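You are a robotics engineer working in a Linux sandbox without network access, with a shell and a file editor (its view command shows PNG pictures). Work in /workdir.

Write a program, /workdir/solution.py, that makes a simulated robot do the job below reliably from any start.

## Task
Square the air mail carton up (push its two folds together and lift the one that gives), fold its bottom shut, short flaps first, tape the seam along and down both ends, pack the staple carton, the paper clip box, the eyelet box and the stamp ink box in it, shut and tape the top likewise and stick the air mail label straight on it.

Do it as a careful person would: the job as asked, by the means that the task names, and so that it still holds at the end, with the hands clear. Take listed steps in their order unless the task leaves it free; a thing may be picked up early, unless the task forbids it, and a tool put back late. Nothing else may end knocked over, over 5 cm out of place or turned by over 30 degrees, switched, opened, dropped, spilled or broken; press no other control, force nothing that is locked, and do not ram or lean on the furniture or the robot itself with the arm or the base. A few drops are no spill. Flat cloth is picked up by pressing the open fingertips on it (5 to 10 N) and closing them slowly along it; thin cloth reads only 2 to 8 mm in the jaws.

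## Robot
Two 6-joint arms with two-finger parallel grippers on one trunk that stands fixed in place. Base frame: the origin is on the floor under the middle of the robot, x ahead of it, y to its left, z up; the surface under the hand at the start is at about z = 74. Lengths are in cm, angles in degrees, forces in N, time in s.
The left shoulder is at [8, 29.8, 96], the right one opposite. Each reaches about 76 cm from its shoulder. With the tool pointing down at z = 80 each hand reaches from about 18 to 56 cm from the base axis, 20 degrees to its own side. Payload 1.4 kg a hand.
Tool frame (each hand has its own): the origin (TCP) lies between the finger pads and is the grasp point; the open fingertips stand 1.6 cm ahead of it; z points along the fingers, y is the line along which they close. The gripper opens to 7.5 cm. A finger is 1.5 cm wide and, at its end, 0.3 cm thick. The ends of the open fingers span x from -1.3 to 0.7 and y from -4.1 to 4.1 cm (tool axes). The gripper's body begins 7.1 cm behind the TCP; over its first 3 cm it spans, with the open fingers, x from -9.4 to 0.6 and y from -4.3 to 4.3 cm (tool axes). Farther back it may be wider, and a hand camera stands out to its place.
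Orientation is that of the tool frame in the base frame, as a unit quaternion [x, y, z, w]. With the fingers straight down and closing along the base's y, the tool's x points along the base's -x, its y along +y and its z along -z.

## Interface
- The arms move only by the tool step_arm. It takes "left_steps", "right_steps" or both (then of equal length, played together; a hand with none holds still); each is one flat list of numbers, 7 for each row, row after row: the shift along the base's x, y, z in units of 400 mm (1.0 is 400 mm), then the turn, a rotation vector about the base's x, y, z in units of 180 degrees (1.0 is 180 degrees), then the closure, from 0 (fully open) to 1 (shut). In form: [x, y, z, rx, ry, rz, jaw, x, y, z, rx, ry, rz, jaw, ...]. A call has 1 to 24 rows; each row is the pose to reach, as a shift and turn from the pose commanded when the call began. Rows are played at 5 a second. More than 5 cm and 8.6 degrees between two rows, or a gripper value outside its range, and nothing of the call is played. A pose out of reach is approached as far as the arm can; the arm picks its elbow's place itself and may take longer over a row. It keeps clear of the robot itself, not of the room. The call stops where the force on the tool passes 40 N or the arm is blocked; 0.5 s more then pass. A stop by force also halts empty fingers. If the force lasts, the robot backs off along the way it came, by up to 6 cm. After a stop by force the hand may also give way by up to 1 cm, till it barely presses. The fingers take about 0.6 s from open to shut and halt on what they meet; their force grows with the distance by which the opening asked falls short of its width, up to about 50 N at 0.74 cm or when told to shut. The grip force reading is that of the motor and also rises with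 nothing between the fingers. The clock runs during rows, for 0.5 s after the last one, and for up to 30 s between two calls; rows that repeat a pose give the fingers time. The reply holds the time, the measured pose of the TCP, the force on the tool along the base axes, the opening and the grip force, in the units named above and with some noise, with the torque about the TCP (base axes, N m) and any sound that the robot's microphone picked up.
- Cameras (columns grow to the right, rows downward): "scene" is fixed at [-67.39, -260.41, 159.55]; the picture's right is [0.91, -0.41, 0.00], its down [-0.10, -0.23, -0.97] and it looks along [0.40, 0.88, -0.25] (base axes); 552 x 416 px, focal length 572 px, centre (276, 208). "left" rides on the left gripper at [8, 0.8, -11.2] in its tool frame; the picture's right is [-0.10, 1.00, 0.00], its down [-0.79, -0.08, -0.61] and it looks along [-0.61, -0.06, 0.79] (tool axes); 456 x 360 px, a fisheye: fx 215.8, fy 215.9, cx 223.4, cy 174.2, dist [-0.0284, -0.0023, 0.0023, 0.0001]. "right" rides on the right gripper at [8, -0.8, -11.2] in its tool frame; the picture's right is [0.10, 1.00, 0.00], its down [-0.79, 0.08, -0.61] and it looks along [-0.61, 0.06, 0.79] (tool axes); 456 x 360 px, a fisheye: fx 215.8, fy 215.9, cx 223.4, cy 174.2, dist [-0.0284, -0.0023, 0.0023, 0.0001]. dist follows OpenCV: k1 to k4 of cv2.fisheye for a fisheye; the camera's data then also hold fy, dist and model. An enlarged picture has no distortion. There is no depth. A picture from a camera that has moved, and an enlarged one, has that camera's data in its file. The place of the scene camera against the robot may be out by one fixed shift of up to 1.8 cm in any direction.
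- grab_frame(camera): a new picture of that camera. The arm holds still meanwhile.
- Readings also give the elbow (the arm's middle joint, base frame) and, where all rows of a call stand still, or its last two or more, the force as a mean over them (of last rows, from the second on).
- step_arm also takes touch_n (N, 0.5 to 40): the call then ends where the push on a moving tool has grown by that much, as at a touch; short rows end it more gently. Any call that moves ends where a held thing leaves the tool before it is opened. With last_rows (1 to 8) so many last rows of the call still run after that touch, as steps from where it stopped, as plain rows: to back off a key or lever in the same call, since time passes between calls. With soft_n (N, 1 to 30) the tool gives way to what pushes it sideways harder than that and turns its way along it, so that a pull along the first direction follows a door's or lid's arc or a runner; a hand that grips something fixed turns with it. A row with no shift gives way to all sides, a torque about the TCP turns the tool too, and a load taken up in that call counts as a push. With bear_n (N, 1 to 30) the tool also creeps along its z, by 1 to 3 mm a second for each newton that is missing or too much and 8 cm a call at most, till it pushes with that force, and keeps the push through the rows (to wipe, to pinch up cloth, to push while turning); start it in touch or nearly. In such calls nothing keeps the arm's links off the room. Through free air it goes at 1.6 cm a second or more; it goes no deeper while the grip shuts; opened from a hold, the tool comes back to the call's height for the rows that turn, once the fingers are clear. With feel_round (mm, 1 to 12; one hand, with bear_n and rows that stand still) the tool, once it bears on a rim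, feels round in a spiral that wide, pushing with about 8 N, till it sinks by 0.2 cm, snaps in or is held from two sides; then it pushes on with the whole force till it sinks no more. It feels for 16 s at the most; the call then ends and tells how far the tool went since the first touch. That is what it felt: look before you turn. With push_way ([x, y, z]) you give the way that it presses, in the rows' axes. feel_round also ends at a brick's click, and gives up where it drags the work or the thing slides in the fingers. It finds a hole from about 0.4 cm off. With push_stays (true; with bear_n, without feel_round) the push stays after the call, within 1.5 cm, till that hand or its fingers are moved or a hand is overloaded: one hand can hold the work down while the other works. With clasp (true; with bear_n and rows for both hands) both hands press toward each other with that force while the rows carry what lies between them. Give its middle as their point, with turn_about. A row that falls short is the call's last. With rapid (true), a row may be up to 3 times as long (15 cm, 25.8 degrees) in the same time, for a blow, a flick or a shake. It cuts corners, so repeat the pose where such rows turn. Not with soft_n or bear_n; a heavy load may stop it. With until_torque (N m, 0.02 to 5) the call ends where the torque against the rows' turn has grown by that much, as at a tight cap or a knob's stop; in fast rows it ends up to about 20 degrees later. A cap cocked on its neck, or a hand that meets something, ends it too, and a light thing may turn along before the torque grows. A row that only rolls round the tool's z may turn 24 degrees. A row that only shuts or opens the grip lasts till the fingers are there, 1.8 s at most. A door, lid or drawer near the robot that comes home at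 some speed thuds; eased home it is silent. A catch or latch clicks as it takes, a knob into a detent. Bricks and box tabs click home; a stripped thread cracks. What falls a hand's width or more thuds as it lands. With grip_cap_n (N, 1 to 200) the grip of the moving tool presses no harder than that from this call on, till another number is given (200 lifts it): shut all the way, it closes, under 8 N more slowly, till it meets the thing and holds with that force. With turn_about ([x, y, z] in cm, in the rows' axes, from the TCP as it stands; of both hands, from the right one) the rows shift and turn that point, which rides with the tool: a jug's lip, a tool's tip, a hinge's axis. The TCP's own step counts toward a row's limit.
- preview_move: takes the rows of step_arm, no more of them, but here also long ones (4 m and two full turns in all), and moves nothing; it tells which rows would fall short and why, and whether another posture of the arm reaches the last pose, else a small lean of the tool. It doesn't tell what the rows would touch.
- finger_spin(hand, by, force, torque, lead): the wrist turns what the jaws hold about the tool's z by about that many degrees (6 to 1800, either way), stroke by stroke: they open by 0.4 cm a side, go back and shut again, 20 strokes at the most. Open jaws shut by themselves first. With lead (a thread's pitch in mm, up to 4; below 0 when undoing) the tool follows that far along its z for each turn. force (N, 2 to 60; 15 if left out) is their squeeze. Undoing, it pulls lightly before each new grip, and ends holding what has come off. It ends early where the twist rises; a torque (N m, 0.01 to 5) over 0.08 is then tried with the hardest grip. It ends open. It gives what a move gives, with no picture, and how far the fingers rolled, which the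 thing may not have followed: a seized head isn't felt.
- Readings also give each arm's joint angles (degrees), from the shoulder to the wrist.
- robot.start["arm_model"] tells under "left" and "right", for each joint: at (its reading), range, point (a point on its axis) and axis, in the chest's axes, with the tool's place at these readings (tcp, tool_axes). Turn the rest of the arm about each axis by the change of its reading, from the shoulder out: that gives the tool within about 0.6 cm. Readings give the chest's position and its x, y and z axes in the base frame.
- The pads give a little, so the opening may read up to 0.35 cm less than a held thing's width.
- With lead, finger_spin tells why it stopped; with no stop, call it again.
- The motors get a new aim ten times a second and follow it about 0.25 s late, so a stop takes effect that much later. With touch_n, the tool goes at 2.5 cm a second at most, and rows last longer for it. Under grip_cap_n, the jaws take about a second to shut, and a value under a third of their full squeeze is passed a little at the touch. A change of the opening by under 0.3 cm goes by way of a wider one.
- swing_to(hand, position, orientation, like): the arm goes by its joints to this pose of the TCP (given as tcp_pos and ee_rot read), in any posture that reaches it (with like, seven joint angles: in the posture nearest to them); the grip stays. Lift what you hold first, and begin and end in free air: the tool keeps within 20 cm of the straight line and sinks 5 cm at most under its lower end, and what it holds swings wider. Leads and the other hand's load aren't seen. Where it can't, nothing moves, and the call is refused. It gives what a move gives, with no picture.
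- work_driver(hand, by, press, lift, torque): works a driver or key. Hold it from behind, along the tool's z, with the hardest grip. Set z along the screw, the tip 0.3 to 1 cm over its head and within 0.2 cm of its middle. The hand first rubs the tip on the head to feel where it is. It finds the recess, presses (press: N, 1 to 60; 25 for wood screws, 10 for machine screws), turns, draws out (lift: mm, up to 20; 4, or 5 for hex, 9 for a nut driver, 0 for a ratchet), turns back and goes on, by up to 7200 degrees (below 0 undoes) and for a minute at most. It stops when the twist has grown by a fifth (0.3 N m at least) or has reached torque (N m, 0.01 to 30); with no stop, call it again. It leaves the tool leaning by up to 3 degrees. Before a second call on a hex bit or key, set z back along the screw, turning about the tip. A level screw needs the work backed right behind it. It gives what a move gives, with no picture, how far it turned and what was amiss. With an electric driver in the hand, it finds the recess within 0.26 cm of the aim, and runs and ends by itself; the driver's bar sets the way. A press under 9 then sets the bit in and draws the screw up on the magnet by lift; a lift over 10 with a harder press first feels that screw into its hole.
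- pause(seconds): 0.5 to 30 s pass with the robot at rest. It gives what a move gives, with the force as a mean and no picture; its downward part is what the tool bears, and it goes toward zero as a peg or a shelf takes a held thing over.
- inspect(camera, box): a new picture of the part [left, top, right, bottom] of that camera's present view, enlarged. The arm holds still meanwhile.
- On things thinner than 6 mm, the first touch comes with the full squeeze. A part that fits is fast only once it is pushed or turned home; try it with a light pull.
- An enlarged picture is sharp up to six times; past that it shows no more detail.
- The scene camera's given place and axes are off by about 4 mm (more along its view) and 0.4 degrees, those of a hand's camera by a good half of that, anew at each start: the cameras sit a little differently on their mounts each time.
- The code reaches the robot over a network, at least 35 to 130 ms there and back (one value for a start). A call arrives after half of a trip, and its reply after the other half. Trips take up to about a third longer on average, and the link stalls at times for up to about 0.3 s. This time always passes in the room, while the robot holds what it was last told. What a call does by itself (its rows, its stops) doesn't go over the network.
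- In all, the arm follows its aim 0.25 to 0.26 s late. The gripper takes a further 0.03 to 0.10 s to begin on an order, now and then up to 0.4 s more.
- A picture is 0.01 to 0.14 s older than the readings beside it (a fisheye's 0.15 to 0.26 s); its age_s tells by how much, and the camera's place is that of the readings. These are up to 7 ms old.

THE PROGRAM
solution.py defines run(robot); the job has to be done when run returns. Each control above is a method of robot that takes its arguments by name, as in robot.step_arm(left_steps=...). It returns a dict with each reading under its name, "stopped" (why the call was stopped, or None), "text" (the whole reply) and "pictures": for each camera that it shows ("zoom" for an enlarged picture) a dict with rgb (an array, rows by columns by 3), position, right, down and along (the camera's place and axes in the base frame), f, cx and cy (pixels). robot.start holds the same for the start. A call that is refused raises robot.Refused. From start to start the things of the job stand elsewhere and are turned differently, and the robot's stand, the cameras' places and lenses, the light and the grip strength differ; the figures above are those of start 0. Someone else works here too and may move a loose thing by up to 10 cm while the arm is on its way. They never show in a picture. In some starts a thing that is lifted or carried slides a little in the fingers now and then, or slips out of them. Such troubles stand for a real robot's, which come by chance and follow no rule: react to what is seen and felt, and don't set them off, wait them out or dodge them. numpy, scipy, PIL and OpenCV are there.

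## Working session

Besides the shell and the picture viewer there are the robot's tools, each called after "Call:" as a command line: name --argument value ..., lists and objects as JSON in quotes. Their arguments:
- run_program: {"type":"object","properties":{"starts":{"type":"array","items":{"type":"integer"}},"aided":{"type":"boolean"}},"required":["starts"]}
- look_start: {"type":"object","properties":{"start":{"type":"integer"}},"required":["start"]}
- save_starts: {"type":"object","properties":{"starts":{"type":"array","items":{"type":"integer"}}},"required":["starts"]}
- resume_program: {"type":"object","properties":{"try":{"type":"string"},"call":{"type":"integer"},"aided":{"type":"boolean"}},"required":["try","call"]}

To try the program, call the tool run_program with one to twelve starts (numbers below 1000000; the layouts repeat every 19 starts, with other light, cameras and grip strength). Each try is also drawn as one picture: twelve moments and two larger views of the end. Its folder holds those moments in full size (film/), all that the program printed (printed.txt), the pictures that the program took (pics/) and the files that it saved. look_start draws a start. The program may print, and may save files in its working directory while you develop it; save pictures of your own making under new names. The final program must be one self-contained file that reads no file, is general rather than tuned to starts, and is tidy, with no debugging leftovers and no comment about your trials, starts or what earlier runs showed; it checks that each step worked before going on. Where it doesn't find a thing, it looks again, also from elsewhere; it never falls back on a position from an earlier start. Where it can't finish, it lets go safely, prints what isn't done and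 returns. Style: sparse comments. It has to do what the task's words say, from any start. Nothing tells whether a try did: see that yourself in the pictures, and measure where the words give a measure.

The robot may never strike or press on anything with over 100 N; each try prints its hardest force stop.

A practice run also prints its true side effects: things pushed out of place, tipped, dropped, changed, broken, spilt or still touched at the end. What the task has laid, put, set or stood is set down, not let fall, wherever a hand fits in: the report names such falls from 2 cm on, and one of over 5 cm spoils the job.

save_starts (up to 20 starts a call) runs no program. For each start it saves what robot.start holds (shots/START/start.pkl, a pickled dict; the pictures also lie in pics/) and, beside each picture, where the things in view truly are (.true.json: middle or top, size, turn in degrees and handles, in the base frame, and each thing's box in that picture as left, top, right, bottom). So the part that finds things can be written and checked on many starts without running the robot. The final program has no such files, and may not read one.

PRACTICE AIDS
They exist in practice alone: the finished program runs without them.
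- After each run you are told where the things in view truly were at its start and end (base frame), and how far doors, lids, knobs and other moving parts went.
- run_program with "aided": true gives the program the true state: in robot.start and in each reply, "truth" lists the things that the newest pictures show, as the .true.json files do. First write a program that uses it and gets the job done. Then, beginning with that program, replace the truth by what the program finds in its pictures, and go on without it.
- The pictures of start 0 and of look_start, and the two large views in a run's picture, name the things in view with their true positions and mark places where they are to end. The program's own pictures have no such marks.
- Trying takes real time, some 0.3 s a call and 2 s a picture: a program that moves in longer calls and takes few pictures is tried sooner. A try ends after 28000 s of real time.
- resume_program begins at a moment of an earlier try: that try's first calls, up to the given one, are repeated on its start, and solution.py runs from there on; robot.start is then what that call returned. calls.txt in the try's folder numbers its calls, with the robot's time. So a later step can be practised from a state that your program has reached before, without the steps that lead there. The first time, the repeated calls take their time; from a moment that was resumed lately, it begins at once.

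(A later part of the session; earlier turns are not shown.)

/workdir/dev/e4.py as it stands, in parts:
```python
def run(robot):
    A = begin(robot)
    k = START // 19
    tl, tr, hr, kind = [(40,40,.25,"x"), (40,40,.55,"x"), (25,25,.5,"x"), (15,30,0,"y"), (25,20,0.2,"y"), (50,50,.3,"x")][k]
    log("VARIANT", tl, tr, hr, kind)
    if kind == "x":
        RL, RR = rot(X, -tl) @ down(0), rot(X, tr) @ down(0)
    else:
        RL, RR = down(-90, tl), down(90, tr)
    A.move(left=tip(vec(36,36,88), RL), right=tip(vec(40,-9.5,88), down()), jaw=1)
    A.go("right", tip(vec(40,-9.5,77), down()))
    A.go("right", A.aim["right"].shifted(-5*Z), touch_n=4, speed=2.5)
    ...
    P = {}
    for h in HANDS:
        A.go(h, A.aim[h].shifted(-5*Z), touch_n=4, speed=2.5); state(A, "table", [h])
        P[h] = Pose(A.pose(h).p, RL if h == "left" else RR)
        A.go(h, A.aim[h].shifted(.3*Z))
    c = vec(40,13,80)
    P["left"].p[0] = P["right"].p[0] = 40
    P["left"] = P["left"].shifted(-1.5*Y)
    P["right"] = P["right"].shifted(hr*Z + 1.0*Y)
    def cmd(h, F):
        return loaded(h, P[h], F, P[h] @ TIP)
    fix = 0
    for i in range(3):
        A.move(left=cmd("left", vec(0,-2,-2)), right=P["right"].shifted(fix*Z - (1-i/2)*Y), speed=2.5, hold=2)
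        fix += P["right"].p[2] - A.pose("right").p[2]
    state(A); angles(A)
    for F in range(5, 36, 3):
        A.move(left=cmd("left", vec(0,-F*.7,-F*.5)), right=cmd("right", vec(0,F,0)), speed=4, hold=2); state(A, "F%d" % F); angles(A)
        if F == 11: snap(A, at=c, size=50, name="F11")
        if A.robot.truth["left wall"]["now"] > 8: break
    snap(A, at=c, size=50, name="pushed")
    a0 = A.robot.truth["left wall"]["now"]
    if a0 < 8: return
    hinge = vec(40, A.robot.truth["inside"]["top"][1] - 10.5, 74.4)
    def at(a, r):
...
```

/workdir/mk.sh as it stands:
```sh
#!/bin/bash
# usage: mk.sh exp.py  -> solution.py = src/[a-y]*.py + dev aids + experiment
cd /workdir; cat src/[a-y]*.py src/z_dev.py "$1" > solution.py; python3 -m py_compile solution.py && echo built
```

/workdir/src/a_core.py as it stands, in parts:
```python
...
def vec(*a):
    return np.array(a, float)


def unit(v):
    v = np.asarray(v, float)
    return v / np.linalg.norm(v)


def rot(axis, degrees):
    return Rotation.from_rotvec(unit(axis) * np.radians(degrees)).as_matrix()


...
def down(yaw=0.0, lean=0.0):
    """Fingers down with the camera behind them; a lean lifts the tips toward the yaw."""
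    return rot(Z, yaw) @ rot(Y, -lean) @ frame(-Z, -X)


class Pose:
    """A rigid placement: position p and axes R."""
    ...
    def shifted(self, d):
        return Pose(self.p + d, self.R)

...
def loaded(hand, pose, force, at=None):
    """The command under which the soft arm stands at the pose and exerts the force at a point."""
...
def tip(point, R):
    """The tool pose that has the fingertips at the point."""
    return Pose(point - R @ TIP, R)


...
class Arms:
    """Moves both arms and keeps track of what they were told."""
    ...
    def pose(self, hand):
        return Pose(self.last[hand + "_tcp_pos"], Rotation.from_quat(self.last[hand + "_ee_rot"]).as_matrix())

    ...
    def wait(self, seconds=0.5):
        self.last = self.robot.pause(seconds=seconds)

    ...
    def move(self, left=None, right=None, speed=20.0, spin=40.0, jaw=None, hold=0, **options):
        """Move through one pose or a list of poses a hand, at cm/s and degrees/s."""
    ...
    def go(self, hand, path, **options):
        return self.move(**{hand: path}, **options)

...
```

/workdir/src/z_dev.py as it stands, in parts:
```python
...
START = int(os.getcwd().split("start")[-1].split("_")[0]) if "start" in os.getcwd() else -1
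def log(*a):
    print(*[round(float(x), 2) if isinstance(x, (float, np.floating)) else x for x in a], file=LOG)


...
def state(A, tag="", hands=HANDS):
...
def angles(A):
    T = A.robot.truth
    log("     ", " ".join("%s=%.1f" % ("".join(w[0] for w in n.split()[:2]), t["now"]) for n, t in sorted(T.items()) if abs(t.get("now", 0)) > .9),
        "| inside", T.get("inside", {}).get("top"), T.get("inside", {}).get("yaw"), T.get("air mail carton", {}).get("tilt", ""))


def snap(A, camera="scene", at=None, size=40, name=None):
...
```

```bash
cd /workdir; for s in 4 23 42 61 80 99; do echo == $s; cat runs/007_start$s/log.txt | sed 's/ e([^)]*) r([^)]*)//g; s/ w0.0//g; s/bw=[0-9.]* //; s/rw=[0-9.]* //' | tr -d '\n' | sed 's/\[\([0-9]*\)\] t/\n[\1] t/g' | cut -c1-260; echo; done
```

```text
== 4
VARIANT 40 40 0.25 x
[8] t=13 w=13 table | l p(39.3 35.4 75.2) F(0 0 1)
[10] t=16 w=16 table | r p(40.3 -4.9 75.6) F(1 0 1)
[14] t=21 w=21  | l p(39.4 35.2 75.2) F(1 3 3) | r p(40.1 -4.1 75.9) F(-1 -1 -0)      lw=2.0 | inside [35.8, 21.8, 81.3] -91.0 
[15] t=22 w=24 F5 | l p(39.5 34.5 75.2) F(1 2 2) | r p(40.2 -2.7 76.7) F(-0 -1 0)      lw=2.0 | inside [35.9, 22.7, 81.4] -92.0 
[16] t=24 w=26 F8 | l p(39.5 34.2 75.2) F(0 3 2) | r p(40.1 -1.4 77.3) F(-1 -0 -0)      lw=2.0 | inside [35.8, 22.5, 81.3] -92.0 
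[17] t=25 w=28 F11 | l p(39.5 33.9 75.2) F(0 4 4) | r p(40.0 -0.5 78.0) F(-1 -0 -0)      lw=2.0 | inside [35.8, 22.2, 81.3] -92.0 
[19] t=27 w=31 F14 | l p(39.5 33.3 75.1) F(-1 3 4) | r p(40.0 0.3 78.6) F(-0 -0 -0)      lw=2.0 | inside [35.8, 21.6, 81.3] -92.0 
[20] t=28 w=32 F17 | l p(39.4 32.9 75.1) F(1 4 4) | r p(39.7 1.3 79.2) F(-0 -1 -0)      lw=2.0 | inside [35.8, 21.1, 81.3] -92.0 
[21] t=29 w=35 F20 | l p(39.3 32.4 75.1) F(1 4 5) | r p(39.6 2.2 80.0) F(1 0 -0)      lw=2.0 | inside [35.7, 20.6, 81.3] -92.0 
[22] t=31 w=37 F23 | l p(39.1 31.7 75.0) F(0 4 6) | r p(39.5 3.2 80.8) F(0 -0 -1)      lw=2.0 | inside [35.6, 19.9, 81.4] -91.0 
[23] t=32 w=39 F26 | l p(38.9 31.1 75.0) F(0 5 4) | r p(39.1 4.1 81.5) F(-0 -0 -1)      lw=2.0 | inside [35.5, 19.2, 81.3] -91.0 
[24] t=34 w=41 F29 | l p(38.6 30.5 75.0) F(0 4 5) | r p(38.9 4.8 82.4) F(-0 -0 -1)      lw=2.0 | inside [35.4, 18.6, 81.3] -90.0 
[25] t=35 w=43 F32 | l p(38.4 29.9 75.0) F(0 4 6) | r p(38.6 5.8 83.3) F(0 0 -1)      lw=2.0 | inside [35.3, 17.9, 81.4] -90.0 
[26] t=36 w=45 F35 | l p(38.2 29.4 75.0) F(0 5 6) | r p(38.1 6.4 84.0) F(-0 0 -1)      lw=2.0 | inside [35.3, 17.3, 81.3] -89.0 

== 23
VARIANT 40 40 0.55 x
[8] t=13 w=13 table | l p(39.5 34.8 75.3) F(-1 -0 -0)
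[10] t=16 w=16 table | r p(40.1 -4.8 75.6) F(-0 0 0)
[14] t=21 w=22  | l p(39.7 34.1 75.2) F(1 4 4) | r p(39.8 -3.9 76.2) F(0 -1 -1)      lw=2.0 | inside [35.8, 21.8, 81.3] -92.0 
[15] t=23 w=24 F5 | l p(39.8 33.7 75.3) F(0 5 3) | r p(39.9 -3.3 76.4) F(-0 -4 -0)      lw=2.0 | inside [35.9, 22.0, 81.3] -92.0 
[16] t=24 w=27 F8 | l p(39.7 33.6 75.2) F(0 7 5) | r p(39.9 -3.2 76.5) F(-0 -5 -0)      lw=2.0 | inside [35.9, 22.0, 81.3] -92.0 
[17] t=26 w=29 F11 | l p(39.7 33.6 75.2) F(-1 8 6) | r p(39.9 -3.1 76.5) F(-2 -9 0)      lw=2.0 | inside [35.9, 22.0, 81.4] -92.0 
[19] t=27 w=32 F14 | l p(39.7 33.5 75.2) F(-0 10 7) | r p(39.9 -3.0 76.6) F(-1 -11 -0)      lw=2.0 | inside [35.9, 22.0, 81.4] -92.0 
[20] t=29 w=34 F17 | l p(39.7 33.5 75.1) F(-1 12 9) | r p(40.1 -2.9 76.7) F(-2 -14 -0)      lw=2.5 | inside [35.9, 22.0, 81.3] -91.0 
[21] t=30 w=37 F20 | l p(39.7 33.5 75.1) F(-0 14 11) | r p(40.1 -2.8 76.8) F(0 -16 -1)      lw=2.6 | inside [35.9, 22.0, 81.3] -91.0 
[22] t=32 w=40 F23 | l p(39.7 33.4 75.1) F(0 18 12) | r p(40.1 -2.7 76.8) F(0 -19 0)      lw=2.7 | inside [35.9, 22.1, 81.3] -91.0 
[23] t=33 w=42 F26 | l p(39.7 33.4 75.1) F(1 20 13) | r p(40.0 -2.6 76.9) F(0 -21 0)      lw=2.9 | inside [35.9, 22.1, 81.3] -91.0 
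[24] t=34 w=45 F29 | l p(39.8 33.5 75.1) F(-1 20 14) | r p(40.0 -2.4 77.0) F(-1 -23 0)      lw=3.5 | inside [35.9, 22.3, 81.3] -92.0 
[25] t=36 w=48 F32 | l p(39.6 33.4 75.0) F(0 24 17) | r p(40.0 -2.3 77.1) F(-1 -26 1)      lw=3.6 | inside [35.9, 22.3, 81.3] -92.0 
[26] t=37 w=51 F35 | l p(39.6 33.5 75.0) F(0 25 18) | r p(40.0 -2.1 77.3) F(-1 -29 1)      lw=4.2 | inside [36.0, 22.5, 81.3] -92.0 

== 42
VARIANT 25 25 0.5 x
[8] t=12 w=16 table | l p(40.1 34.4 75.5) F(1 -0 0)
[10] t=16 w=20 table | r p(40.1 -4.5 75.8) F(1 1 2)
[14] t=21 w=26  | l p(40.3 33.7 75.4) F(0 4 4) | r p(39.9 -3.7 76.4) F(-1 -1 -0)      lw=2.0 | inside [35.8, 21.6, 81.3] -91.0 
[15] t=23 w=28 F5 | l p(40.4 33.2 75.4) F(0 5 4) | r p(39.9 -2.8 76.7) F(-2 -4 0)      lw=2.0 | inside [35.8, 22.0, 81.3] -91.0 
[16] t=25 w=30 F8 | l p(40.4 33.1 75.4) F(1 7 6) | r p(40.0 -2.7 76.8) F(-1 -6 0)      lw=2.0 | inside [35.8, 22.0, 81.3] -91.0 
[17] t=26 w=33 F11 | l p(40.4 33.1 75.4) F(0 9 6) | r p(39.9 -2.6 76.8) F(-1 -9 -0)      lw=2.0 | inside [35.8, 22.0, 81.3] -91.0 
[19] t=28 w=36 F14 | l p(40.4 33.0 75.4) F(1 11 8) | r p(40.0 -2.5 76.8) F(-2 -12 0)      lw=2.0 | inside [35.8, 22.0, 81.4] -91.0 
[20] t=30 w=38 F17 | l p(40.4 33.0 75.4) F(-0 13 9) | r p(40.0 -2.4 76.9) F(-0 -15 0)      lw=2.0 | inside [35.8, 22.0, 81.4] -91.0 
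[21] t=31 w=39 F20 | l p(40.4 32.9 75.4) F(1 15 11) | r p(40.0 -2.3 76.9) F(-1 -17 0)      lw=2.0 | inside [35.8, 22.0, 81.4] -91.0 
[22] t=32 w=42 F23 | l p(40.4 32.9 75.4) F(0 17 11) | r p(40.0 -2.2 77.0) F(1 -19 -0)      lw=2.0 | inside [35.8, 22.1, 81.4] -91.0 
[23] t=34 w=44 F26 | l p(40.3 32.9 75.3) F(-0 18 12) | r p(40.0 -2.1 77.0) F(-0 -22 0)      lw=2.1 | inside [35.8, 22.1, 81.3] -91.0 
[24] t=35 w=47 F29 | l p(40.3 32.8 75.3) F(0 21 14) | r p(40.0 -2.0 77.0) F(-0 -24 0)      lw=2.2 | inside [35.8, 22.1, 81.3] -91.0 
[25] t=37 w=49 F32 | l p(40.3 32.8 75.3) F(0 23 16) | r p(40.0 -1.8 77.1) F(-0 -28 1)      lw=2.3 | inside [35.8, 22.2, 81.3] -92.0 
[26] t=38 w=51 F35 | l p(40.2 32.8 75.2) F(0 25 17) | r p(40.0 -1.7 77.1) F(-1 -30 1)      lw=2.4 | inside [35.8, 22.2, 81.3] -92.0 

== 61
VARIANT 15 30 0 y
[8] t=15 w=19 table | l p(40.3 34.5 75.8) F(-1 -0 0)
[10] t=18 w=21 table | r p(40.6 -4.3 76.0) F(-0 0 1)
[14] t=24 w=28  | l p(40.3 33.9 75.7) F(0 4 3) | r p(40.6 -3.1 76.0) F(-2 -2 1)      lw=2.0 | inside [35.8, 22.0, 81.5] -91.0 
[15] t=26 w=31 F5 | l p(40.3 33.8 75.7) F(-0 5 3) | r p(40.7 -2.7 76.2) F(-2 -6 -0)      lw=2.0 | inside [35.9, 22.3, 81.4] -92.0 
[16] t=27 w=33 F8 | l p(40.3 33.8 75.7) F(0 8 5) | r p(40.7 -2.6 76.2) F(-1 -8 0)      lw=2.0 | inside [35.9, 22.3, 81.4] -92.0 
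[17] t=29 w=35 F11 | l p(40.2 33.7 75.7) F(-1 9 6) | r p(40.7 -2.5 76.2) F(-1 -11 0)      lw=2.0 | inside [35.9, 22.3, 81.4] -92.0 
[19] t=31 w=39 F14 | l p(40.2 33.6 75.6) F(-1 10 7) | r p(40.8 -2.4 76.3) F(-1 -14 -0)      lw=2.0 | inside [35.9, 22.3, 81.4] -92.0 
[20] t=32 w=42 F17 | l p(40.2 33.5 75.6) F(1 13 9) | r p(40.8 -2.3 76.3) F(-2 -17 0)      lw=2.0 | inside [35.9, 22.3, 81.4] -92.0    [21 step_arm] STOP stopped in row 5 (right hand): the arm was blocked (hand on something outside); the commanded pose is now t
[21] t=34 w=45 F20 | l p(40.3 34.3 75.8) F(-0 14 10) | r p(40.6 -2.9 76.0) F(-1 -19 0)      lw=2.0 | inside [35.9, 22.4, 81.3] -91.0 
[22] t=36 w=48 F23 | l p(40.3 33.9 75.7) F(1 5 1) | r p(40.0 -2.5 76.6) F(2 -4 -1)      lw=2.0 | inside [35.9, 22.6, 81.4] -92.0 
[23] t=38 w=51 F26 | l p(40.2 33.8 75.7) F(2 7 2) | r p(39.9 -2.4 77.1) F(1 -8 -1)      lw=2.0 | inside [35.8, 22.7, 81.6] -92.0 
[24] t=40 w=54 F29 | l p(40.1 33.8 75.7) F(1 9 1) | r p(39.5 -2.2 77.8) F(1 -9 -1)      lw=2.0 | inside [35.6, 22.9, 81.8] -93.0 
[25] t=41 w=57 F32 | l p(40.1 33.8 75.7) F(2 11 2) | r p(39.1 -2.1 78.5) F(2 -11 -1)      lw=2.0 | inside [35.5, 23.1, 82.0] -93.0 
[26] t=43 w=59 F35 | l p(40.1 33.7 75.7) F(2 13 2) | r p(38.6 -2.0 79.0) F(1 -14 0)      lw=2.1 | inside [35.4, 23.3, 82.1] -94.0 

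== 80
VARIANT 25 20 0.2 y
[8] t=15 w=18 table | l p(40.2 34.9 75.8) F(-0 -0 1)
[10] t=18 w=22 table | r p(40.4 -4.0 76.0) F(0 0 1)
[14] t=23 w=28  | l p(40.2 33.5 75.7) F(0 1 3) | r p(40.4 -3.2 76.2) F(-2 -3 1)      lw=2.0 | inside [35.8, 21.6, 81.4] -91.0 
[15] t=25 w=31 F5 | l p(40.2 33.6 75.7) F(-1 3 4) | r p(40.4 -2.9 76.3) F(-2 -6 -0)      lw=2.0 | inside [35.8, 21.8, 81.4] -91.0 
[16] t=26 w=33 F8 | l p(40.2 33.6 75.7) F(-0 6 6) | r p(40.4 -2.8 76.3) F(-1 -9 0)      lw=2.0 | inside [35.8, 21.8, 81.4] -91.0 
[17] t=28 w=35 F11 | l p(40.1 33.6 75.7) F(1 9 7) | r p(40.5 -2.6 76.3) F(-1 -11 0)      lw=2.0 | inside [35.8, 21.9, 81.4] -91.0 
[19] t=30 w=38 F14 | l p(40.1 33.7 75.7) F(-0 11 7) | r p(40.5 -2.3 76.4) F(-1 -14 0)      lw=2.0 | inside [35.8, 22.1, 81.4] -91.0    [20 step_arm] STOP stopped in row 5 (right hand): the arm was blocked (hand on something outside); the commanded pose is now 
[20] t=32 w=41 F17 | l p(40.3 34.2 75.8) F(-1 13 8) | r p(40.3 -3.0 76.2) F(-0 -16 0)      lw=2.0 | inside [35.9, 22.2, 81.3] -91.0 
[21] t=34 w=44 F20 | l p(40.2 34.1 75.8) F(1 6 2) | r p(40.3 -2.3 76.8) F(1 -5 -1)      lw=2.0 | inside [35.7, 22.5, 81.6] -91.0 
[22] t=36 w=46 F23 | l p(40.1 34.1 75.7) F(1 8 4) | r p(40.1 -2.1 77.6) F(2 -7 -1)      lw=2.0 | inside [35.6, 22.7, 81.7] -91.0 
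[23] t=37 w=49 F26 | l p(40.1 34.1 75.7) F(0 9 2) | r p(39.7 -2.0 78.2) F(1 -9 -1)      lw=2.0 | inside [35.5, 23.0, 81.9] -92.0 
[24] t=39 w=51 F29 | l p(40.1 34.2 75.7) F(1 12 3) | r p(39.5 -1.6 79.0) F(1 -12 0)      lw=2.0 | inside [35.4, 23.3, 82.1] -92.0    [25 step_arm] STOP stopped in row 5 (right hand): the arm was blocked (hand on something outside); the commanded pose is now th
[25] t=41 w=54 F32 | l p(40.2 34.9 75.8) F(-0 13 3) | r p(38.9 -2.2 79.4) F(2 -13 1)      lw=2.0 | inside [35.4, 23.0, 81.3] -93.0 
[26] t=43 w=57 F35 | l p(39.6 33.5 76.0) F(1 2 1) | r p(38.4 1.3 82.2) F(2 1 -0)      lw=2.0 | inside [35.2, 21.8, 81.3] -92.0 

== 99
VARIANT 50 50 0.3 x
[8] t=13 w=15 table | l p(39.5 35.2 75.0) F(0 0 0)
[10] t=16 w=19 table | r p(39.9 -4.7 75.5) F(0 -0 1)
[14] t=21 w=25  | l p(39.6 34.5 75.0) F(1 5 4) | r p(39.9 -3.6 75.8) F(-1 -1 0)      lw=2.0 | inside [35.9, 22.0, 81.3] -91.0 
[15] t=23 w=27 F5 | l p(39.6 34.4 75.0) F(1 6 4) | r p(40.1 -3.1 76.0) F(-1 -3 0)      lw=2.0 | inside [35.9, 22.4, 81.4] -91.0 
[16] t=24 w=29 F8 | l p(39.6 34.3 75.0) F(-0 7 5) | r p(40.1 -3.0 76.0) F(-1 -6 -0)      lw=2.0 | inside [35.9, 22.4, 81.4] -91.0 
[17] t=25 w=31 F11 | l p(39.6 34.3 74.9) F(1 11 7) | r p(40.1 -2.9 76.0) F(-0 -9 -0)      lw=2.0 | inside [35.9, 22.4, 81.4] -91.0 
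[19] t=27 w=34 F14 | l p(39.6 34.2 74.9) F(-1 12 8) | r p(40.1 -2.8 76.1) F(-2 -11 0)      lw=2.0 | inside [36.0, 22.4, 81.4] -91.0 
[20] t=28 w=36 F17 | l p(39.6 34.2 74.9) F(-0 13 9) | r p(40.2 -2.8 76.1) F(0 -14 0)      lw=2.5 | inside [36.0, 22.4, 81.3] -91.0 
[21] t=30 w=38 F20 | l p(39.6 34.1 74.9) F(-0 15 11) | r p(40.1 -2.7 76.2) F(0 -17 0)      lw=2.6 | inside [36.0, 22.4, 81.3] -91.0 
[22] t=31 w=41 F23 | l p(39.6 34.1 74.8) F(-1 17 12) | r p(40.1 -2.6 76.2) F(-1 -19 -0)      lw=2.6 | inside [36.0, 22.4, 81.3] -91.0 
[23] t=32 w=43 F26 | l p(39.6 34.0 74.8) F(-1 18 13) | r p(40.1 -2.6 76.3) F(-1 -23 1)      lw=2.7 | inside [36.0, 22.4, 81.3] -91.0 
[24] t=34 w=46 F29 | l p(39.5 34.0 74.8) F(-0 22 14) | r p(40.1 -2.5 76.3) F(-1 -25 0)      lw=2.7 | inside [36.0, 22.4, 81.3] -91.0 
[25] t=35 w=48 F32 | l p(39.4 33.9 74.7) F(0 24 16) | r p(40.1 -2.4 76.3) F(-0 -27 -0)      lw=2.7 | inside [36.0, 22.4, 81.3] -91.0 
[26] t=36 w=51 F35 | l p(39.5 33.9 74.7) F(-0 24 17) | r p(40.2 -2.4 76.3) F(-2 -30 1)      lw=2.8 | inside [36.0, 22.4, 81.3] -91.0 
```

```bash
cd /workdir
python3 - <<'E'
s=open('dev/e4.py').read()
a=s.index('    for F in range(5, 36, 3):')
s=s[:a].replace('''tl, tr, hr, kind = [(40,40,.25,"x"), (40,40,.55,"x"), (25,25,.5,"x"), (15,30,0,"y"), (25,20,0.2,"y"), (50,50,.3,"x")][k]''','''tl, tr, hr, lift = [(40,40,.5,0), (40,40,.5,0), (40,40,.5,6), (25,10,.3,9)][k]; kind = "x"''')
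s=s.replace('''P["right"] = P["right"].shifted(hr*Z + 1.0*Y)''','''P["right"] = P["right"].shifted(hr*Z + 2.0*Y)''')
s+='''    A.move(left=cmd("left", vec(0,-7,-5)), right=cmd("right", vec(0,10,0)), speed=4, hold=2)
    u = Y
    if lift:
        P["right"] = P["right"].shifted(lift*Z + (35-np.sqrt(35**2-lift**2))*Y)
        u = unit(vec(0,35,-lift))
        A.move(left=cmd("left", vec(0,-10,-7)), right=cmd("right", 14*u), speed=4, hold=2)
    for F in (20, 28, 32, 35, 38, 41, 44):
        A.move(left=cmd("left", vec(0,-F*.7,-F*.5)), right=cmd("right", F*u), speed=4, hold=2); state(A, "F%d" % F); angles(A)
        if k == 1 and F == 35:
            for j in range(3): A.wait(3); angles(A)
        if A.robot.truth["left wall"]["now"] > 10: break
    A.wait(1); state(A); angles(A)
    snap(A, at=c, size=50, name="pushed")
    a0 = A.robot.truth["left wall"]["now"]
    if a0 < 8: return
    hinge = vec(40, A.robot.truth["inside"]["top"][1] - 10.5, 74.4)
    def at(a, r):
        return tip(hinge + r*vec(0,-np.cos(np.radians(a)), np.sin(np.radians(a))), rot(X, 40) @ down())
    P["left"] = Pose(A.pose("left").p, RL)
    A.move(left=cmd("left", vec(0,-4,-6)), right=at(a0, 11), speed=6)
    for a in (60, 80, 100, 115, 130):
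        if a < a0: continue
        A.go("right", [at(b, 11) for b in np.linspace(a0, a, 5)[1:]], speed=6); a0 = a
        state(A, str(a)); angles(A)
        if A.robot.truth["left wall"]["now"] > 98: break
    A.go("right", A.aim["right"].shifted(-9*Y), speed=5); angles(A)
    A.go("left", A.aim["left"].shifted(3*Y+Z), speed=5); angles(A)
    A.wait(5); angles(A); snap(A, at=c, size=50, name="end")
'''
open('dev/e5.py','w').write(s)
E
./mk.sh dev/e5.py
cat > lg.sh <<'E'
#!/bin/bash
# compact log view: lg.sh runs/NNN*
for d in "$@"; do echo "== $d"; sed 's/ e([^)]*) r([^)]*)//g; s/ w0.0//g; s/bw=[0-9.]* //; s/rw=[0-9.]* //; s/ w=[0-9]*//' $d/log.txt | sed -z 's/\n      / /g' | cut -c1-${W:-230}; done
E
chmod +x lg.sh
```

```text
built
```

Call:
run_program --starts '[4,23,42,61]' --aided true

```text
start 4: the program ran to its end; ended at 36 s after 24 calls; force stops 0; side effects: air carton is still touched; picture: runs/008_start4/film.png
truly, at the start (base frame, cm): staple carton middle [28.8, 49.4, 75.5], turned -51.0 degrees; air mail carton inside top [35.5, 17.0, 81.3], turned -90.0 degrees; paper clip box middle [38.0, 52.9, 75.2], turned 113.0 degrees; eyelet box middle [51.8, 34.5, 75.4], turned 41.0 degrees; stamp ink box middle [52.1, 46.6, 75.7], turned -137.0 degrees; air mail label middle [53.5, -35.0, 81.5], turned -90.0 degrees; air mail carton back bottom flap middle [31.4, 3.0, 75.1], turned to 0.0 degrees (shut 90.0, open 0.0); air mail carton right bottom flap middle [31.8, -0.5, 74.4], turned to -0.0 degrees (shut 90.0, open 0.0); air mail carton back wall middle [40.0, 3.0, 75.1], turned to 178.0 degrees (shut 90.0, open 0.0); air mail carton front bottom flap middle [31.4, 17.0, 74.2], turned to 0.0 degrees (shut 90.0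, open 0.0); air mail carton right wall middle [40.0, -0.5, 74.4], turned to 2.0 degrees (shut 90.0, open 0.0); air mail carton left bottom flap middle [31.8, 20.5, 74.8], turned to 0.0 degrees (shut 90.0, open 0.0); air mail carton left wall middle [40.0, 20.5, 74.8], turned to 2.0 degrees (shut 90.0, open 0.0); air mail carton back top flap middle [48.6, 3.0, 75.1], turned to 0.0 degrees (shut 90.0, open 0.0); air mail carton front top flap middle [48.6, 17.0, 74.2], turned to 0.0 degrees (shut 90.0, open 0.0); air mail carton left top flap middle [48.2, 20.5, 74.8], turned to 0.0 degrees (shut 90.0, open 0.0)
truly, at the end (base frame, cm): staple carton middle [28.8, 49.4, 75.5], turned -51.0 degrees; air mail carton inside top [34.9, 15.2, 81.3], turned -87.0 degrees; paper clip box middle [38.0, 52.9, 75.2], turned 113.0 degrees; eyelet box middle [52.1, 36.1, 75.4], turned 40.0 degrees; stamp ink box middle [52.1, 46.6, 75.7], turned -137.0 degrees; air mail label middle [53.5, -35.0, 81.5], turned -90.0 degrees; air mail carton left wall middle [39.2, 19.0, 74.8], turned to 2.0 degrees (shut 90.0, open 0.0); air mail carton left bottom flap middle [31.0, 18.5, 74.8], turned to 0.0 degrees (shut 90.0, open 0.0); air mail carton left top flap middle [47.4, 19.5, 74.8], turned to 0.0 degrees (shut 90.0, open 0.0); air mail carton back wall middle [40.2, 1.5, 75.1], turned to 178.0 degrees (shut 90.0, open 0.0); air mail carton front bottom flap middle [30.8, 15.0, 74.2], turned to 0.0 degrees (shut 90.0, open 0.0); air mail carton back bottom flap middle [31.6, 1.0, 75.1], turned to 0.0 degrees (shut 90.0, open 0.0); air mail carton front top flap middle [48.0, 16.0, 74.2], turned to 0.0 degrees (shut 90.0, open 0.0); air mail carton right wall middle [40.4, -2.0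, 74.4], turned to 2.0 degrees (shut 90.0, open 0.0); air mail carton right bottom flap middle [32.2, -2.5, 74.4], turned to -0.0 degrees (shut 90.0, open 0.0); air mail carton back top flap middle [48.8, 2.0, 75.1], turned to 0.0 degrees (shut 90.0, open 0.0)
truly, parts that move: air mail carton back bottom flap turns from 90 (shut) to 0 (open) degrees: 0 at the start, 0 to 0 on the way, 0 at the end; air mail carton right bottom flap turns from 90 (shut) to 0 (open) degrees: -0 at the start, -0 to -0 on the way, -0 at the end; air mail carton back wall turns from 90 (shut) to 0 (open) degrees: 178 at the start, 178 to 178 on the way, 178 at the end; air mail carton front bottom flap turns from 90 (shut) to 0 (open) degrees: 0 at the start, 0 to 0 on the way, 0 at the end; air mail carton right wall turns from 90 (shut) to 0 (open) degrees: 2 at the start, 2 to 2 on the way, 2 at the end; air mail carton left bottom flap turns from 90 (shut) to 0 (open) degrees: 0 at the start, 0 to 0 on the way, 0 at the end; air mail carton left wall turns from 90 (shut) to 0 (open) degrees: 2 at the start, 2 to 2 on the way, 2 at the end; air mail carton back top flap turns from 90 (shut) to 0 (open) degrees: 0 at the start, 0 to 0 on the way, 0 at the end

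start 23: the program ran to its end; ended at 47 s after 27 calls; force stops 1, the hardest at 42 N; side effects: air carton is still touched; air carton right is still touched; air carton back is still touched; picture: runs/008_start23/film.png
truly, at the start (base frame, cm): staple carton middle [28.8, 49.4, 75.5], turned -51.0 degrees; air mail carton inside top [35.5, 17.0, 81.3], turned -90.0 degrees; paper clip box middle [38.0, 52.9, 75.2], turned 113.0 degrees; eyelet box middle [51.8, 34.5, 75.4], turned 41.0 degrees; stamp ink box middle [52.1, 46.6, 75.7], turned -137.0 degrees; air mail label middle [53.5, -35.0, 81.5], turned -90.0 degrees; air mail carton back bottom flap middle [31.4, 3.0, 75.1], turned to 0.0 degrees (shut 90.0, open 0.0); air mail carton right bottom flap middle [31.8, -0.5, 74.4], turned to -0.0 degrees (shut 90.0, open 0.0); air mail carton back wall middle [40.0, 3.0, 75.1], turned to 178.0 degrees (shut 90.0, open 0.0); air mail carton left bottom flap middle [31.8, 20.5, 74.8], turned to 0.0 degrees (shut 90.0, open 0.0); air mail carton right wall middle [40.0, -0.5, 74.4], turned to 2.0 degrees (shut 90.0, open 0.0); air mail carton front bottom flap middle [31.4, 17.0, 74.2], turned to 0.0 degrees (shut 90.0, open 0.0); air mail carton left wall middle [40.0, 20.5, 74.8], turned to 2.0 degrees (shut 90.0, open 0.0); air mail carton back top flap middle [48.6, 3.0, 75.1], turned to 0.0 degrees (shut 90.0, open 0.0); air mail carton front top flap middle [48.6, 17.0, 74.2], turned to 0.0 degrees (shut 90.0, open 0.0); air mail carton left top flap middle [48.2, 20.5, 74.8], turned to 0.0 degrees (shut 90.0, open 0.0)
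truly, at the end (base frame, cm): staple carton middle [28.8, 49.4, 75.5], turned -51.0 degrees; air mail carton inside top [35.9, 23.8, 81.4], turned -92.0 degrees; paper clip box middle [38.0, 52.9, 75.2], turned 113.0 degrees; eyelet box middle [52.1, 36.8, 75.4], turned 35.0 degrees; stamp ink box middle [52.1, 46.6, 75.7], turned -137.0 degrees; air mail label middle [53.5, -35.0, 81.5], turned -90.0 degrees; air mail carton left wall middle [40.4, 27.2, 75.1], turned to 3.9 degrees (shut 90.0, open 0.0); air mail carton right wall middle [39.8, 6.1, 74.9], turned to 3.9 degrees (shut 90.0, open 0.0); air mail carton right top flap middle [48.1, 5.9, 74.9], turned to -0.0 degrees (shut 90.0, open 0.0); air mail carton left bottom flap middle [32.2, 27.4, 75.1], turned to 0.0 degrees (shut 90.0, open 0.0); air mail carton back wall middle [39.9, 9.7, 75.7], turned to 176.1 degrees (shut 90.0, open 0.0); air mail carton left top flap middle [48.7, 27.0, 75.1], turned to 0.0 degrees (shut 90.0, open 0.0); air mail carton right bottom flap middle [31.6, 6.4, 74.9], turned to -0.0 degrees (shut 90.0, open 0.0); air mail carton back top flap middle [48.6, 9.5, 75.7], turned to 0.0 degrees (shut 90.0, open 0.0); air mail carton front bottom flap middle [31.7, 23.9, 74.3], turned to 0.0 degrees (shut 90.0, open 0.0); air mail carton back bottom flap middle [31.3, 9.9, 75.7], turned to 0.0 degrees (shut 90.0, open 0.0)
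truly, parts that move: air mail carton back bottom flap turns from 90 (shut) to 0 (open) degrees: 0 at the start, 0 to 0 on the way, 0 at the end; air mail carton right bottom flap turns from 90 (shut) to 0 (open) degrees: -0 at the start, -0 to -0 on the way, -0 at the end; air mail carton back wall turns from 90 (shut) to 0 (open) degrees: 178 at the start, 173.3 to 178 on the way, 176.1 at the end; air mail carton left bottom flap turns from 90 (shut) to 0 (open) degrees: 0 at the start, 0 to 0 on the way, 0 at the end; air mail carton right wall turns from 90 (shut) to 0 (open) degrees: 2 at the start, 2 to 6.7 on the way, 3.9 at the end; air mail carton front bottom flap turns from 90 (shut) to 0 (open) degrees: 0 at the start, 0 to 0 on the way, 0 at the end; air mail carton left wall turns from 90 (shut) to 0 (open) degrees: 2 at the start, 2 to 6.7 on the way, 3.9 at the end; air mail carton back top flap turns from 90 (shut) to 0 (open) degrees: 0 at the start, 0 to 0 on the way, 0 at the end

start 42: the program ran to its end; ended at 45 s after 27 calls; force stops 0; side effects: air carton right is still touched; picture: runs/008_start42/film.png
truly, at the start (base frame, cm): staple carton middle [28.8, 49.4, 75.5], turned -51.0 degrees; air mail carton inside top [35.5, 17.0, 81.3], turned -90.0 degrees; paper clip box middle [38.0, 52.9, 75.2], turned 113.0 degrees; eyelet box middle [51.8, 34.5, 75.4], turned 41.0 degrees; stamp ink box middle [52.1, 46.6, 75.7], turned -137.0 degrees; air mail label middle [53.5, -35.0, 81.5], turned -90.0 degrees; air mail carton back bottom flap middle [31.4, 3.0, 75.1], turned to 0.0 degrees (shut 90.0, open 0.0); air mail carton right bottom flap middle [31.8, -0.5, 74.4], turned to -0.0 degrees (shut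 90.0, open 0.0); air mail carton back wall middle [40.0, 3.0, 75.1], turned to 178.0 degrees (shut 90.0, open 0.0); air mail carton left bottom flap middle [31.8, 20.5, 74.8], turned to 0.0 degrees (shut 90.0, open 0.0); air mail carton right wall middle [40.0, -0.5, 74.4], turned to 2.0 degrees (shut 90.0, open 0.0); air mail carton left wall middle [40.0, 20.5, 74.8], turned to 2.0 degrees (shut 90.0, open 0.0); air mail carton front bottom flap middle [31.4, 17.0, 74.2], turned to 0.0 degrees (shut 90.0, open 0.0); air mail carton left top flap middle [48.2, 20.5, 74.8], turned to 0.0 degrees (shut 90.0, open 0.0); air mail carton back top flap middle [48.6, 3.0, 75.1], turned to 0.0 degrees (shut 90.0, open 0.0); blue tape gun middle [39.9, -21.6, 76.9], turned 10.0 degrees
truly, at the end (base frame, cm): air mail carton middle [40.4, 22.4, 74.2], turned -92.0 degrees; staple carton middle [28.8, 49.4, 75.5], turned -51.0 degrees; air mail carton inside top [36.0, 22.5, 81.3], turned -92.0 degrees; paper clip box middle [38.0, 52.9, 75.2], turned 113.0 degrees; eyelet box middle [52.1, 36.5, 75.4], turned 38.0 degrees; air mail label middle [53.5, -35.0, 81.5], turned -90.0 degrees; air mail carton right wall middle [39.8, 7.9, 80.1], turned to 57.0 degrees (shut 90.0, open 0.0); air mail carton left wall middle [40.7, 29.2, 80.3], turned to 57.0 degrees (shut 90.0, open 0.0); air mail carton right top flap middle [48.1, 7.6, 80.1], turned to 0.0 degrees (shut 90.0, open 0.0); air mail carton left bottom flap middle [32.4, 29.5, 80.3], turned to 0.0 degrees (shut 90.0, open 0.0); air mail carton right bottom flap middle [31.6, 8.2, 80.1], turned to -0.0 degrees (shut 90.0, open 0.0); air mail carton back wall middle [40.1, 14.8, 86.3], turned to 123.0 degrees (shut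 90.0, open 0.0); air mail carton left top flap middle [48.9, 28.9, 80.3], turned to 0.6 degrees (shut 90.0, open 0.0); air mail carton back top flap middle [48.7, 14.4, 86.3], turned to 0.0 degrees (shut 90.0, open 0.0); air mail carton back bottom flap middle [31.5, 15.1, 86.3], turned to 0.0 degrees (shut 90.0, open 0.0); air mail carton front bottom flap middle [31.8, 22.7, 74.2], turned to 0.0 degrees (shut 90.0, open 0.0)
truly, parts that move: air mail carton back bottom flap turns from 90 (shut) to 0 (open) degrees: 0 at the start, 0 to 0 on the way, 0 at the end; air mail carton right bottom flap turns from 90 (shut) to 0 (open) degrees: -0 at the start, -0 to -0 on the way, -0 at the end; air mail carton back wall turns from 90 (shut) to 0 (open) degrees: 178 at the start, 77.8 to 178 on the way, 123 at the end; air mail carton left bottom flap turns from 90 (shut) to 0 (open) degrees: 0 at the start, 0 to 0 on the way, 0 at the end; air mail carton right wall turns from 90 (shut) to 0 (open) degrees: 2 at the start, 2 to 102.2 on the way, 57 at the end; air mail carton left wall turns from 90 (shut) to 0 (open) degrees: 2 at the start, 2 to 102.2 on the way, 57 at the end; air mail carton front bottom flap turns from 90 (shut) to 0 (open) degrees: 0 at the start, 0 to 0 on the way, 0 at the end; air mail carton left top flap turns from 90 (shut) to 0 (open) degrees: 0 at the start, 0 to 0.6 on the way, 0.6 at the end

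start 61: the program ran to its end; ended at 40 s after 25 calls; force stops 0; side effects: air carton is still touched; air carton left is still touched; picture: runs/008_start61/film.png
truly, at the start (base frame, cm): staple carton middle [28.8, 49.4, 75.5], turned -51.0 degrees; air mail carton inside top [35.5, 17.0, 81.3], turned -90.0 degrees; paper clip box middle [38.0, 52.9, 75.2], turned 113.0 degrees; eyelet box middle [51.8, 34.5, 75.4], turned 41.0 degrees; stamp ink box middle [52.1, 46.6, 75.7], turned -137.0 degrees; air mail label middle [53.5, -35.0, 81.5], turned -90.0 degrees; air mail carton back bottom flap middle [31.4, 3.0, 75.1], turned to 0.0 degrees (shut 90.0, open 0.0); air mail carton right bottom flap middle [31.8, -0.5, 74.4], turned to -0.0 degrees (shut 90.0, open 0.0); air mail carton back wall middle [40.0, 3.0, 75.1], turned to 178.0 degrees (shut 90.0, open 0.0); air mail carton right wall middle [40.0, -0.5, 74.4], turned to 2.0 degrees (shut 90.0, open 0.0); air mail carton front bottom flap middle [31.4, 17.0, 74.2], turned to 0.0 degrees (shut 90.0, open 0.0); air mail carton left bottom flap middle [31.8, 20.5, 74.8], turned to 0.0 degrees (shut 90.0, open 0.0); air mail carton back top flap middle [48.6, 3.0, 75.1], turned to 0.0 degrees (shut 90.0, open 0.0); air mail carton left wall middle [40.0, 20.5, 74.8], turned to 2.0 degrees (shut 90.0, open 0.0); blue tape gun middle [39.9, -21.6, 76.9], turned 10.0 degrees; air mail carton left top flap middle [48.2, 20.5, 74.8], turned to 0.0 degrees (shut 90.0, open 0.0)
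truly, at the end (base frame, cm): staple carton middle [28.8, 49.4, 75.5], turned -51.0 degrees; air mail carton inside top [35.4, 19.8, 81.3], turned -93.0 degrees; paper clip box middle [38.0, 52.9, 75.2], turned 113.0 degrees; eyelet box middle [52.0, 35.7, 75.4], turned 39.0 degrees; stamp ink box middle [52.1, 46.6, 75.7], turned -137.0 degrees; air mail label middle [53.5, -35.0, 81.5], turned -90.0 degrees; air mail carton left wall middle [40.0, 23.1, 74.8], turned to 2.0 degrees (shut 90.0, open 0.0); air mail carton left bottom flap middle [31.8, 23.5, 74.8], turned to 0.1 degrees (shut 90.0, open 0.0); air mail carton back wall middle [39.2, 5.7, 75.1], turned to 178.0 degrees (shut 90.0, open 0.0); air mail carton left top flap middle [48.2, 22.7, 74.8], turned to 0.1 degrees (shut 90.0, open 0.0); air mail carton right wall middle [39.0, 2.1, 74.4], turned to 2.0 degrees (shut 90.0, open 0.0); air mail carton front bottom flap middle [31.2, 20.0, 74.2], turned to 0.0 degrees (shut 90.0, open 0.0); air mail carton back bottom flap middle [30.6, 6.1, 75.0], turned to 0.3 degrees (shut 90.0, open 0.0); air mail carton right bottom flap middle [30.8, 2.5, 74.4], turned to -0.1 degrees (shut 90.0, open 0.0); air mail carton back top flap middle [47.8, 5.2, 75.0], turned to 0.3 degrees (shut 90.0, open 0.0); air mail carton front top flap middle [48.5, 19.2, 74.2], turned to 0.0 degrees (shut 90.0, open 0.0)
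truly, parts that move: air mail carton back bottom flap turns from 90 (shut) to 0 (open) degrees: 0 at the start, 0 to 0.3 on the way, 0.3 at the end; air mail carton right bottom flap turns from 90 (shut) to 0 (open) degrees: -0 at the start, -0.4 to -0 on the way, -0.1 at the end; air mail carton back wall turns from 90 (shut) to 0 (open) degrees: 178 at the start, 178 to 178 on the way, 178 at the end; air mail carton right wall turns from 90 (shut) to 0 (open) degrees: 2 at the start, 2 to 2 on the way, 2 at the end; air mail carton front bottom flap turns from 90 (shut) to 0 (open) degrees: 0 at the start, -0.1 to 0 on the way, 0 at the end; air mail carton left bottom flap turns from 90 (shut) to 0 (open) degrees: 0 at the start, 0 to 0.1 on the way, 0.1 at the end; air mail carton back top flap turns from 90 (shut) to 0 (open) degrees: 0 at the start, 0 to 0.3 on the way, 0.3 at the end; air mail carton left wall turns from 90 (shut) to 0 (open) degrees: 2 at the start, 2 to 2 on the way, 2 at the end
```

```bash
cd /workdir; ./lg.sh runs/008*
```

```text
== runs/008_start23
VARIANT 40 40 0.5 x
[8] t=13 table | l p(39.5 34.8 75.3) F(-1 -0 -0)
[10] t=16 table | r p(40.0 -4.8 75.6) F(-0 0 0)
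[14] t=21  | l p(39.7 34.0 75.2) F(1 4 3) | r p(40.1 -3.0 76.2) F(-2 -2 1) lw=2.0 | inside [35.9, 22.4, 81.4] -92.0 
[16] t=26 F20 | l p(39.8 33.8 75.1) F(0 17 12) | r p(40.2 -2.4 76.5) F(-1 -18 0) lw=2.3 | inside [35.9, 22.4, 81.3] -92.0 
[17] t=28 F28 | l p(39.8 33.8 75.1) F(-1 21 15) | r p(40.3 -2.0 76.8) F(-1 -24 1) lw=2.9 | inside [36.0, 22.6, 81.3] -92.0 
[18] t=29 F32 | l p(39.7 33.9 75.0) F(1 25 17) | r p(40.4 -1.7 77.0) F(0 -28 1) lw=3.6 | inside [36.0, 22.8, 81.3] -92.0 
[19] t=30 F35 | l p(39.7 33.9 75.0) F(-0 26 19) | r p(40.4 -1.6 77.1) F(-1 -31 1) lw=3.9 | inside [36.0, 22.8, 81.3] -92.0  lw=4.1 | inside [36.0, 22.9, 81.3] -92.0  lw=4.3 | inside [36.0, 23.0, 81.3] -92.0  lw=4.4 | inside [36.0,
[23] t=43 F38 | l p(39.7 34.1 75.0) F(-0 29 21) | r p(40.5 -1.2 77.4) F(1 -32 1) lw=5.2 | inside [36.1, 23.2, 81.3] -92.0 
[24] t=44 F41 | l p(39.8 34.4 74.9) F(-0 31 22) | r p(40.5 -0.8 77.8) F(0 -35 2) lw=6.7 | inside [36.1, 23.5, 81.3] -92.0 
   [25 step_arm] STOP stopped in row 2 (left hand): the force on the tool passed its limit at 42 N (the readings are from after the stop); the commanded pose is now the mea
[25] t=45 F44 | l p(39.8 35.4 75.3) F(2 4 3) | r p(39.6 -1.4 76.8) F(-0 -2 -0) lw=3.9 | inside [35.6, 23.9, 81.4] -93.0 
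[26] t=47  | l p(39.8 35.4 75.3) F(0 3 3) | r p(40.4 -1.5 77.0) F(0 -2 -0) lw=3.9 | inside [35.9, 23.8, 81.4] -92.0 
== runs/008_start4
VARIANT 40 40 0.5 x
[8] t=13 table | l p(39.3 35.4 75.2) F(0 0 1)
[10] t=16 table | r p(40.3 -4.8 75.6) F(-0 0 2)
[14] t=21  | l p(39.4 35.2 75.2) F(0 3 3) | r p(40.3 -3.0 76.2) F(-1 -1 -0) lw=2.0 | inside [35.9, 22.4, 81.3] -92.0 
[16] t=25 F20 | l p(39.3 32.2 75.1) F(1 4 5) | r p(39.9 3.6 80.5) F(-1 -0 -0) lw=2.0 | inside [35.7, 20.3, 81.3] -91.0 
[17] t=27 F28 | l p(38.9 30.8 75.0) F(1 5 5) | r p(38.9 5.9 82.5) F(-0 0 -1) lw=2.0 | inside [35.5, 18.9, 81.3] -90.0 
[18] t=29 F32 | l p(38.5 29.8 75.0) F(1 5 5) | r p(38.5 6.8 83.5) F(0 -0 -1) lw=2.0 | inside [35.4, 17.8, 81.3] -89.0 
[19] t=30 F35 | l p(38.3 29.3 75.0) F(0 5 6) | r p(38.1 7.6 84.5) F(1 1 -1) lw=2.0 | inside [35.3, 17.2, 81.3] -89.0 
[20] t=31 F38 | l p(38.0 28.7 74.9) F(1 6 6) | r p(37.6 8.3 85.2) F(0 0 -1) lw=2.0 | inside [35.1, 16.6, 81.3] -88.0 
[21] t=33 F41 | l p(37.7 28.1 74.9) F(0 6 7) | r p(37.3 9.0 86.3) F(1 0 -1) lw=2.0 | inside [35.0, 16.0, 81.3] -87.0 
[22] t=34 F44 | l p(37.4 27.5 74.9) F(1 5 6) | r p(36.6 9.6 87.0) F(-0 -0 -1) lw=2.0 | inside [35.0, 15.3, 81.3] -87.0 
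[23] t=36  | l p(37.4 27.5 74.9) F(1 5 6) | r p(36.6 9.6 87.0) F(-0 -0 -1) lw=2.0 | inside [34.9, 15.2, 81.3] -87.0 
== runs/008_start42
VARIANT 40 40 0.5 x
[8] t=13 table | l p(40.0 34.8 75.3) F(-1 -1 1)
[10] t=16 table | r p(39.9 -4.7 75.6) F(-0 -0 1)
[14] t=21  | l p(40.1 34.3 75.2) F(1 4 4) | r p(39.9 -2.9 76.2) F(-1 -1 1) lw=2.0 | inside [36.0, 22.4, 81.4] -92.0 
[17] t=28 F20 | l p(40.1 33.9 75.1) F(-1 15 11) | r p(39.8 0.7 84.8) F(-0 -14 7) lw=40.5 | inside [36.0, 22.6, 81.3] -92.0 
[18] t=30  | l p(40.1 33.9 75.1) F(-1 15 11) | r p(39.8 0.9 85.1) F(-0 -12 7) lw=42.6 | inside [36.0, 22.6, 81.4] -92.0 
[21] t=32 60 | l p(40.2 34.3 75.1) F(-1 4 9) | r p(40.0 2.4 86.3) F(-5 -13 11) lw=48.8 | inside [36.0, 22.6, 81.4] -92.0 0
[22] t=34 80 | l p(40.1 34.3 75.1) F(-2 3 7) | r p(40.2 9.1 89.7) F(-2 -4 6) lw=82.5 | inside [36.0, 22.4, 81.4] -92.0 0
[23] t=35 100 | l p(40.1 34.3 75.1) F(-1 4 6) | r p(40.4 13.7 89.8) F(-2 -2 4) lw=102.2 | inside [36.0, 22.4, 81.5] -92.0 1 lw=57.3 | inside [35.9, 22.5, 81.3] -92.0 0 lw=57.2 | inside [36.0, 22.5, 81.3] -92.0 0 lw=57.1 | inside [
== runs/008_start61
VARIANT 25 10 0.3 x
[8] t=12 table | l p(39.6 34.4 75.5) F(-1 -0 0)
[10] t=15 table | r p(39.8 -4.2 75.8) F(-0 1 1)
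[14] t=20  | l p(39.7 34.1 75.5) F(1 5 5) | r p(40.0 -2.3 76.0) F(-2 -2 1) lw=2.0 | inside [36.1, 22.2, 81.5] -93.0 
[17] t=28 F20 | l p(39.7 33.5 75.3) F(-0 16 10) | r p(40.2 -0.2 84.4) F(-1 -19 3) lw=2.0 | inside [36.3, 24.6, 83.6] -93.0 
[18] t=30 F28 | l p(39.6 33.4 75.3) F(-0 21 13) | r p(40.2 0.0 84.4) F(1 -25 5) lw=2.0 | inside [36.3, 24.7, 83.6] -93.0 
[19] t=32 F32 | l p(39.6 33.3 75.2) F(-1 22 16) | r p(40.2 0.1 84.4) F(0 -28 6) lw=2.0 | inside [36.3, 24.7, 83.6] -93.0 
   [20 step_arm] STOP stopped in row 4 (right hand): the arm was blocked (hand on something outside); the commanded pose is now the measured one
[20] t=34 F35 | l p(39.7 33.9 75.5) F(-1 24 17) | r p(39.0 -0.7 84.2) F(1 -31 7) lw=2.0 | inside [35.8, 22.8, 81.9] -95.0 
[21] t=36 F38 | l p(39.4 32.5 75.5) F(-0 1 1) | r p(39.5 2.3 85.4) F(2 1 0) lw=2.0 | inside [35.5, 21.3, 81.4] -93.0 
[22] t=37 F41 | l p(38.9 31.9 75.5) F(-2 0 1) | r p(38.9 3.3 86.3) F(2 1 0) lw=2.0 | inside [35.4, 20.6, 81.4] -93.0 
[23] t=38 F44 | l p(38.8 31.1 75.6) F(0 0 1) | r p(38.3 4.4 87.2) F(2 1 1) lw=2.0 | inside [35.4, 19.8, 81.3] -93.0 
[24] t=40  | l p(38.8 31.1 75.6) F(-0 0 0) | r p(38.3 4.4 87.2) F(2 1 -0) lw=2.0 | inside [35.4, 19.8, 81.3] -93.0 
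```

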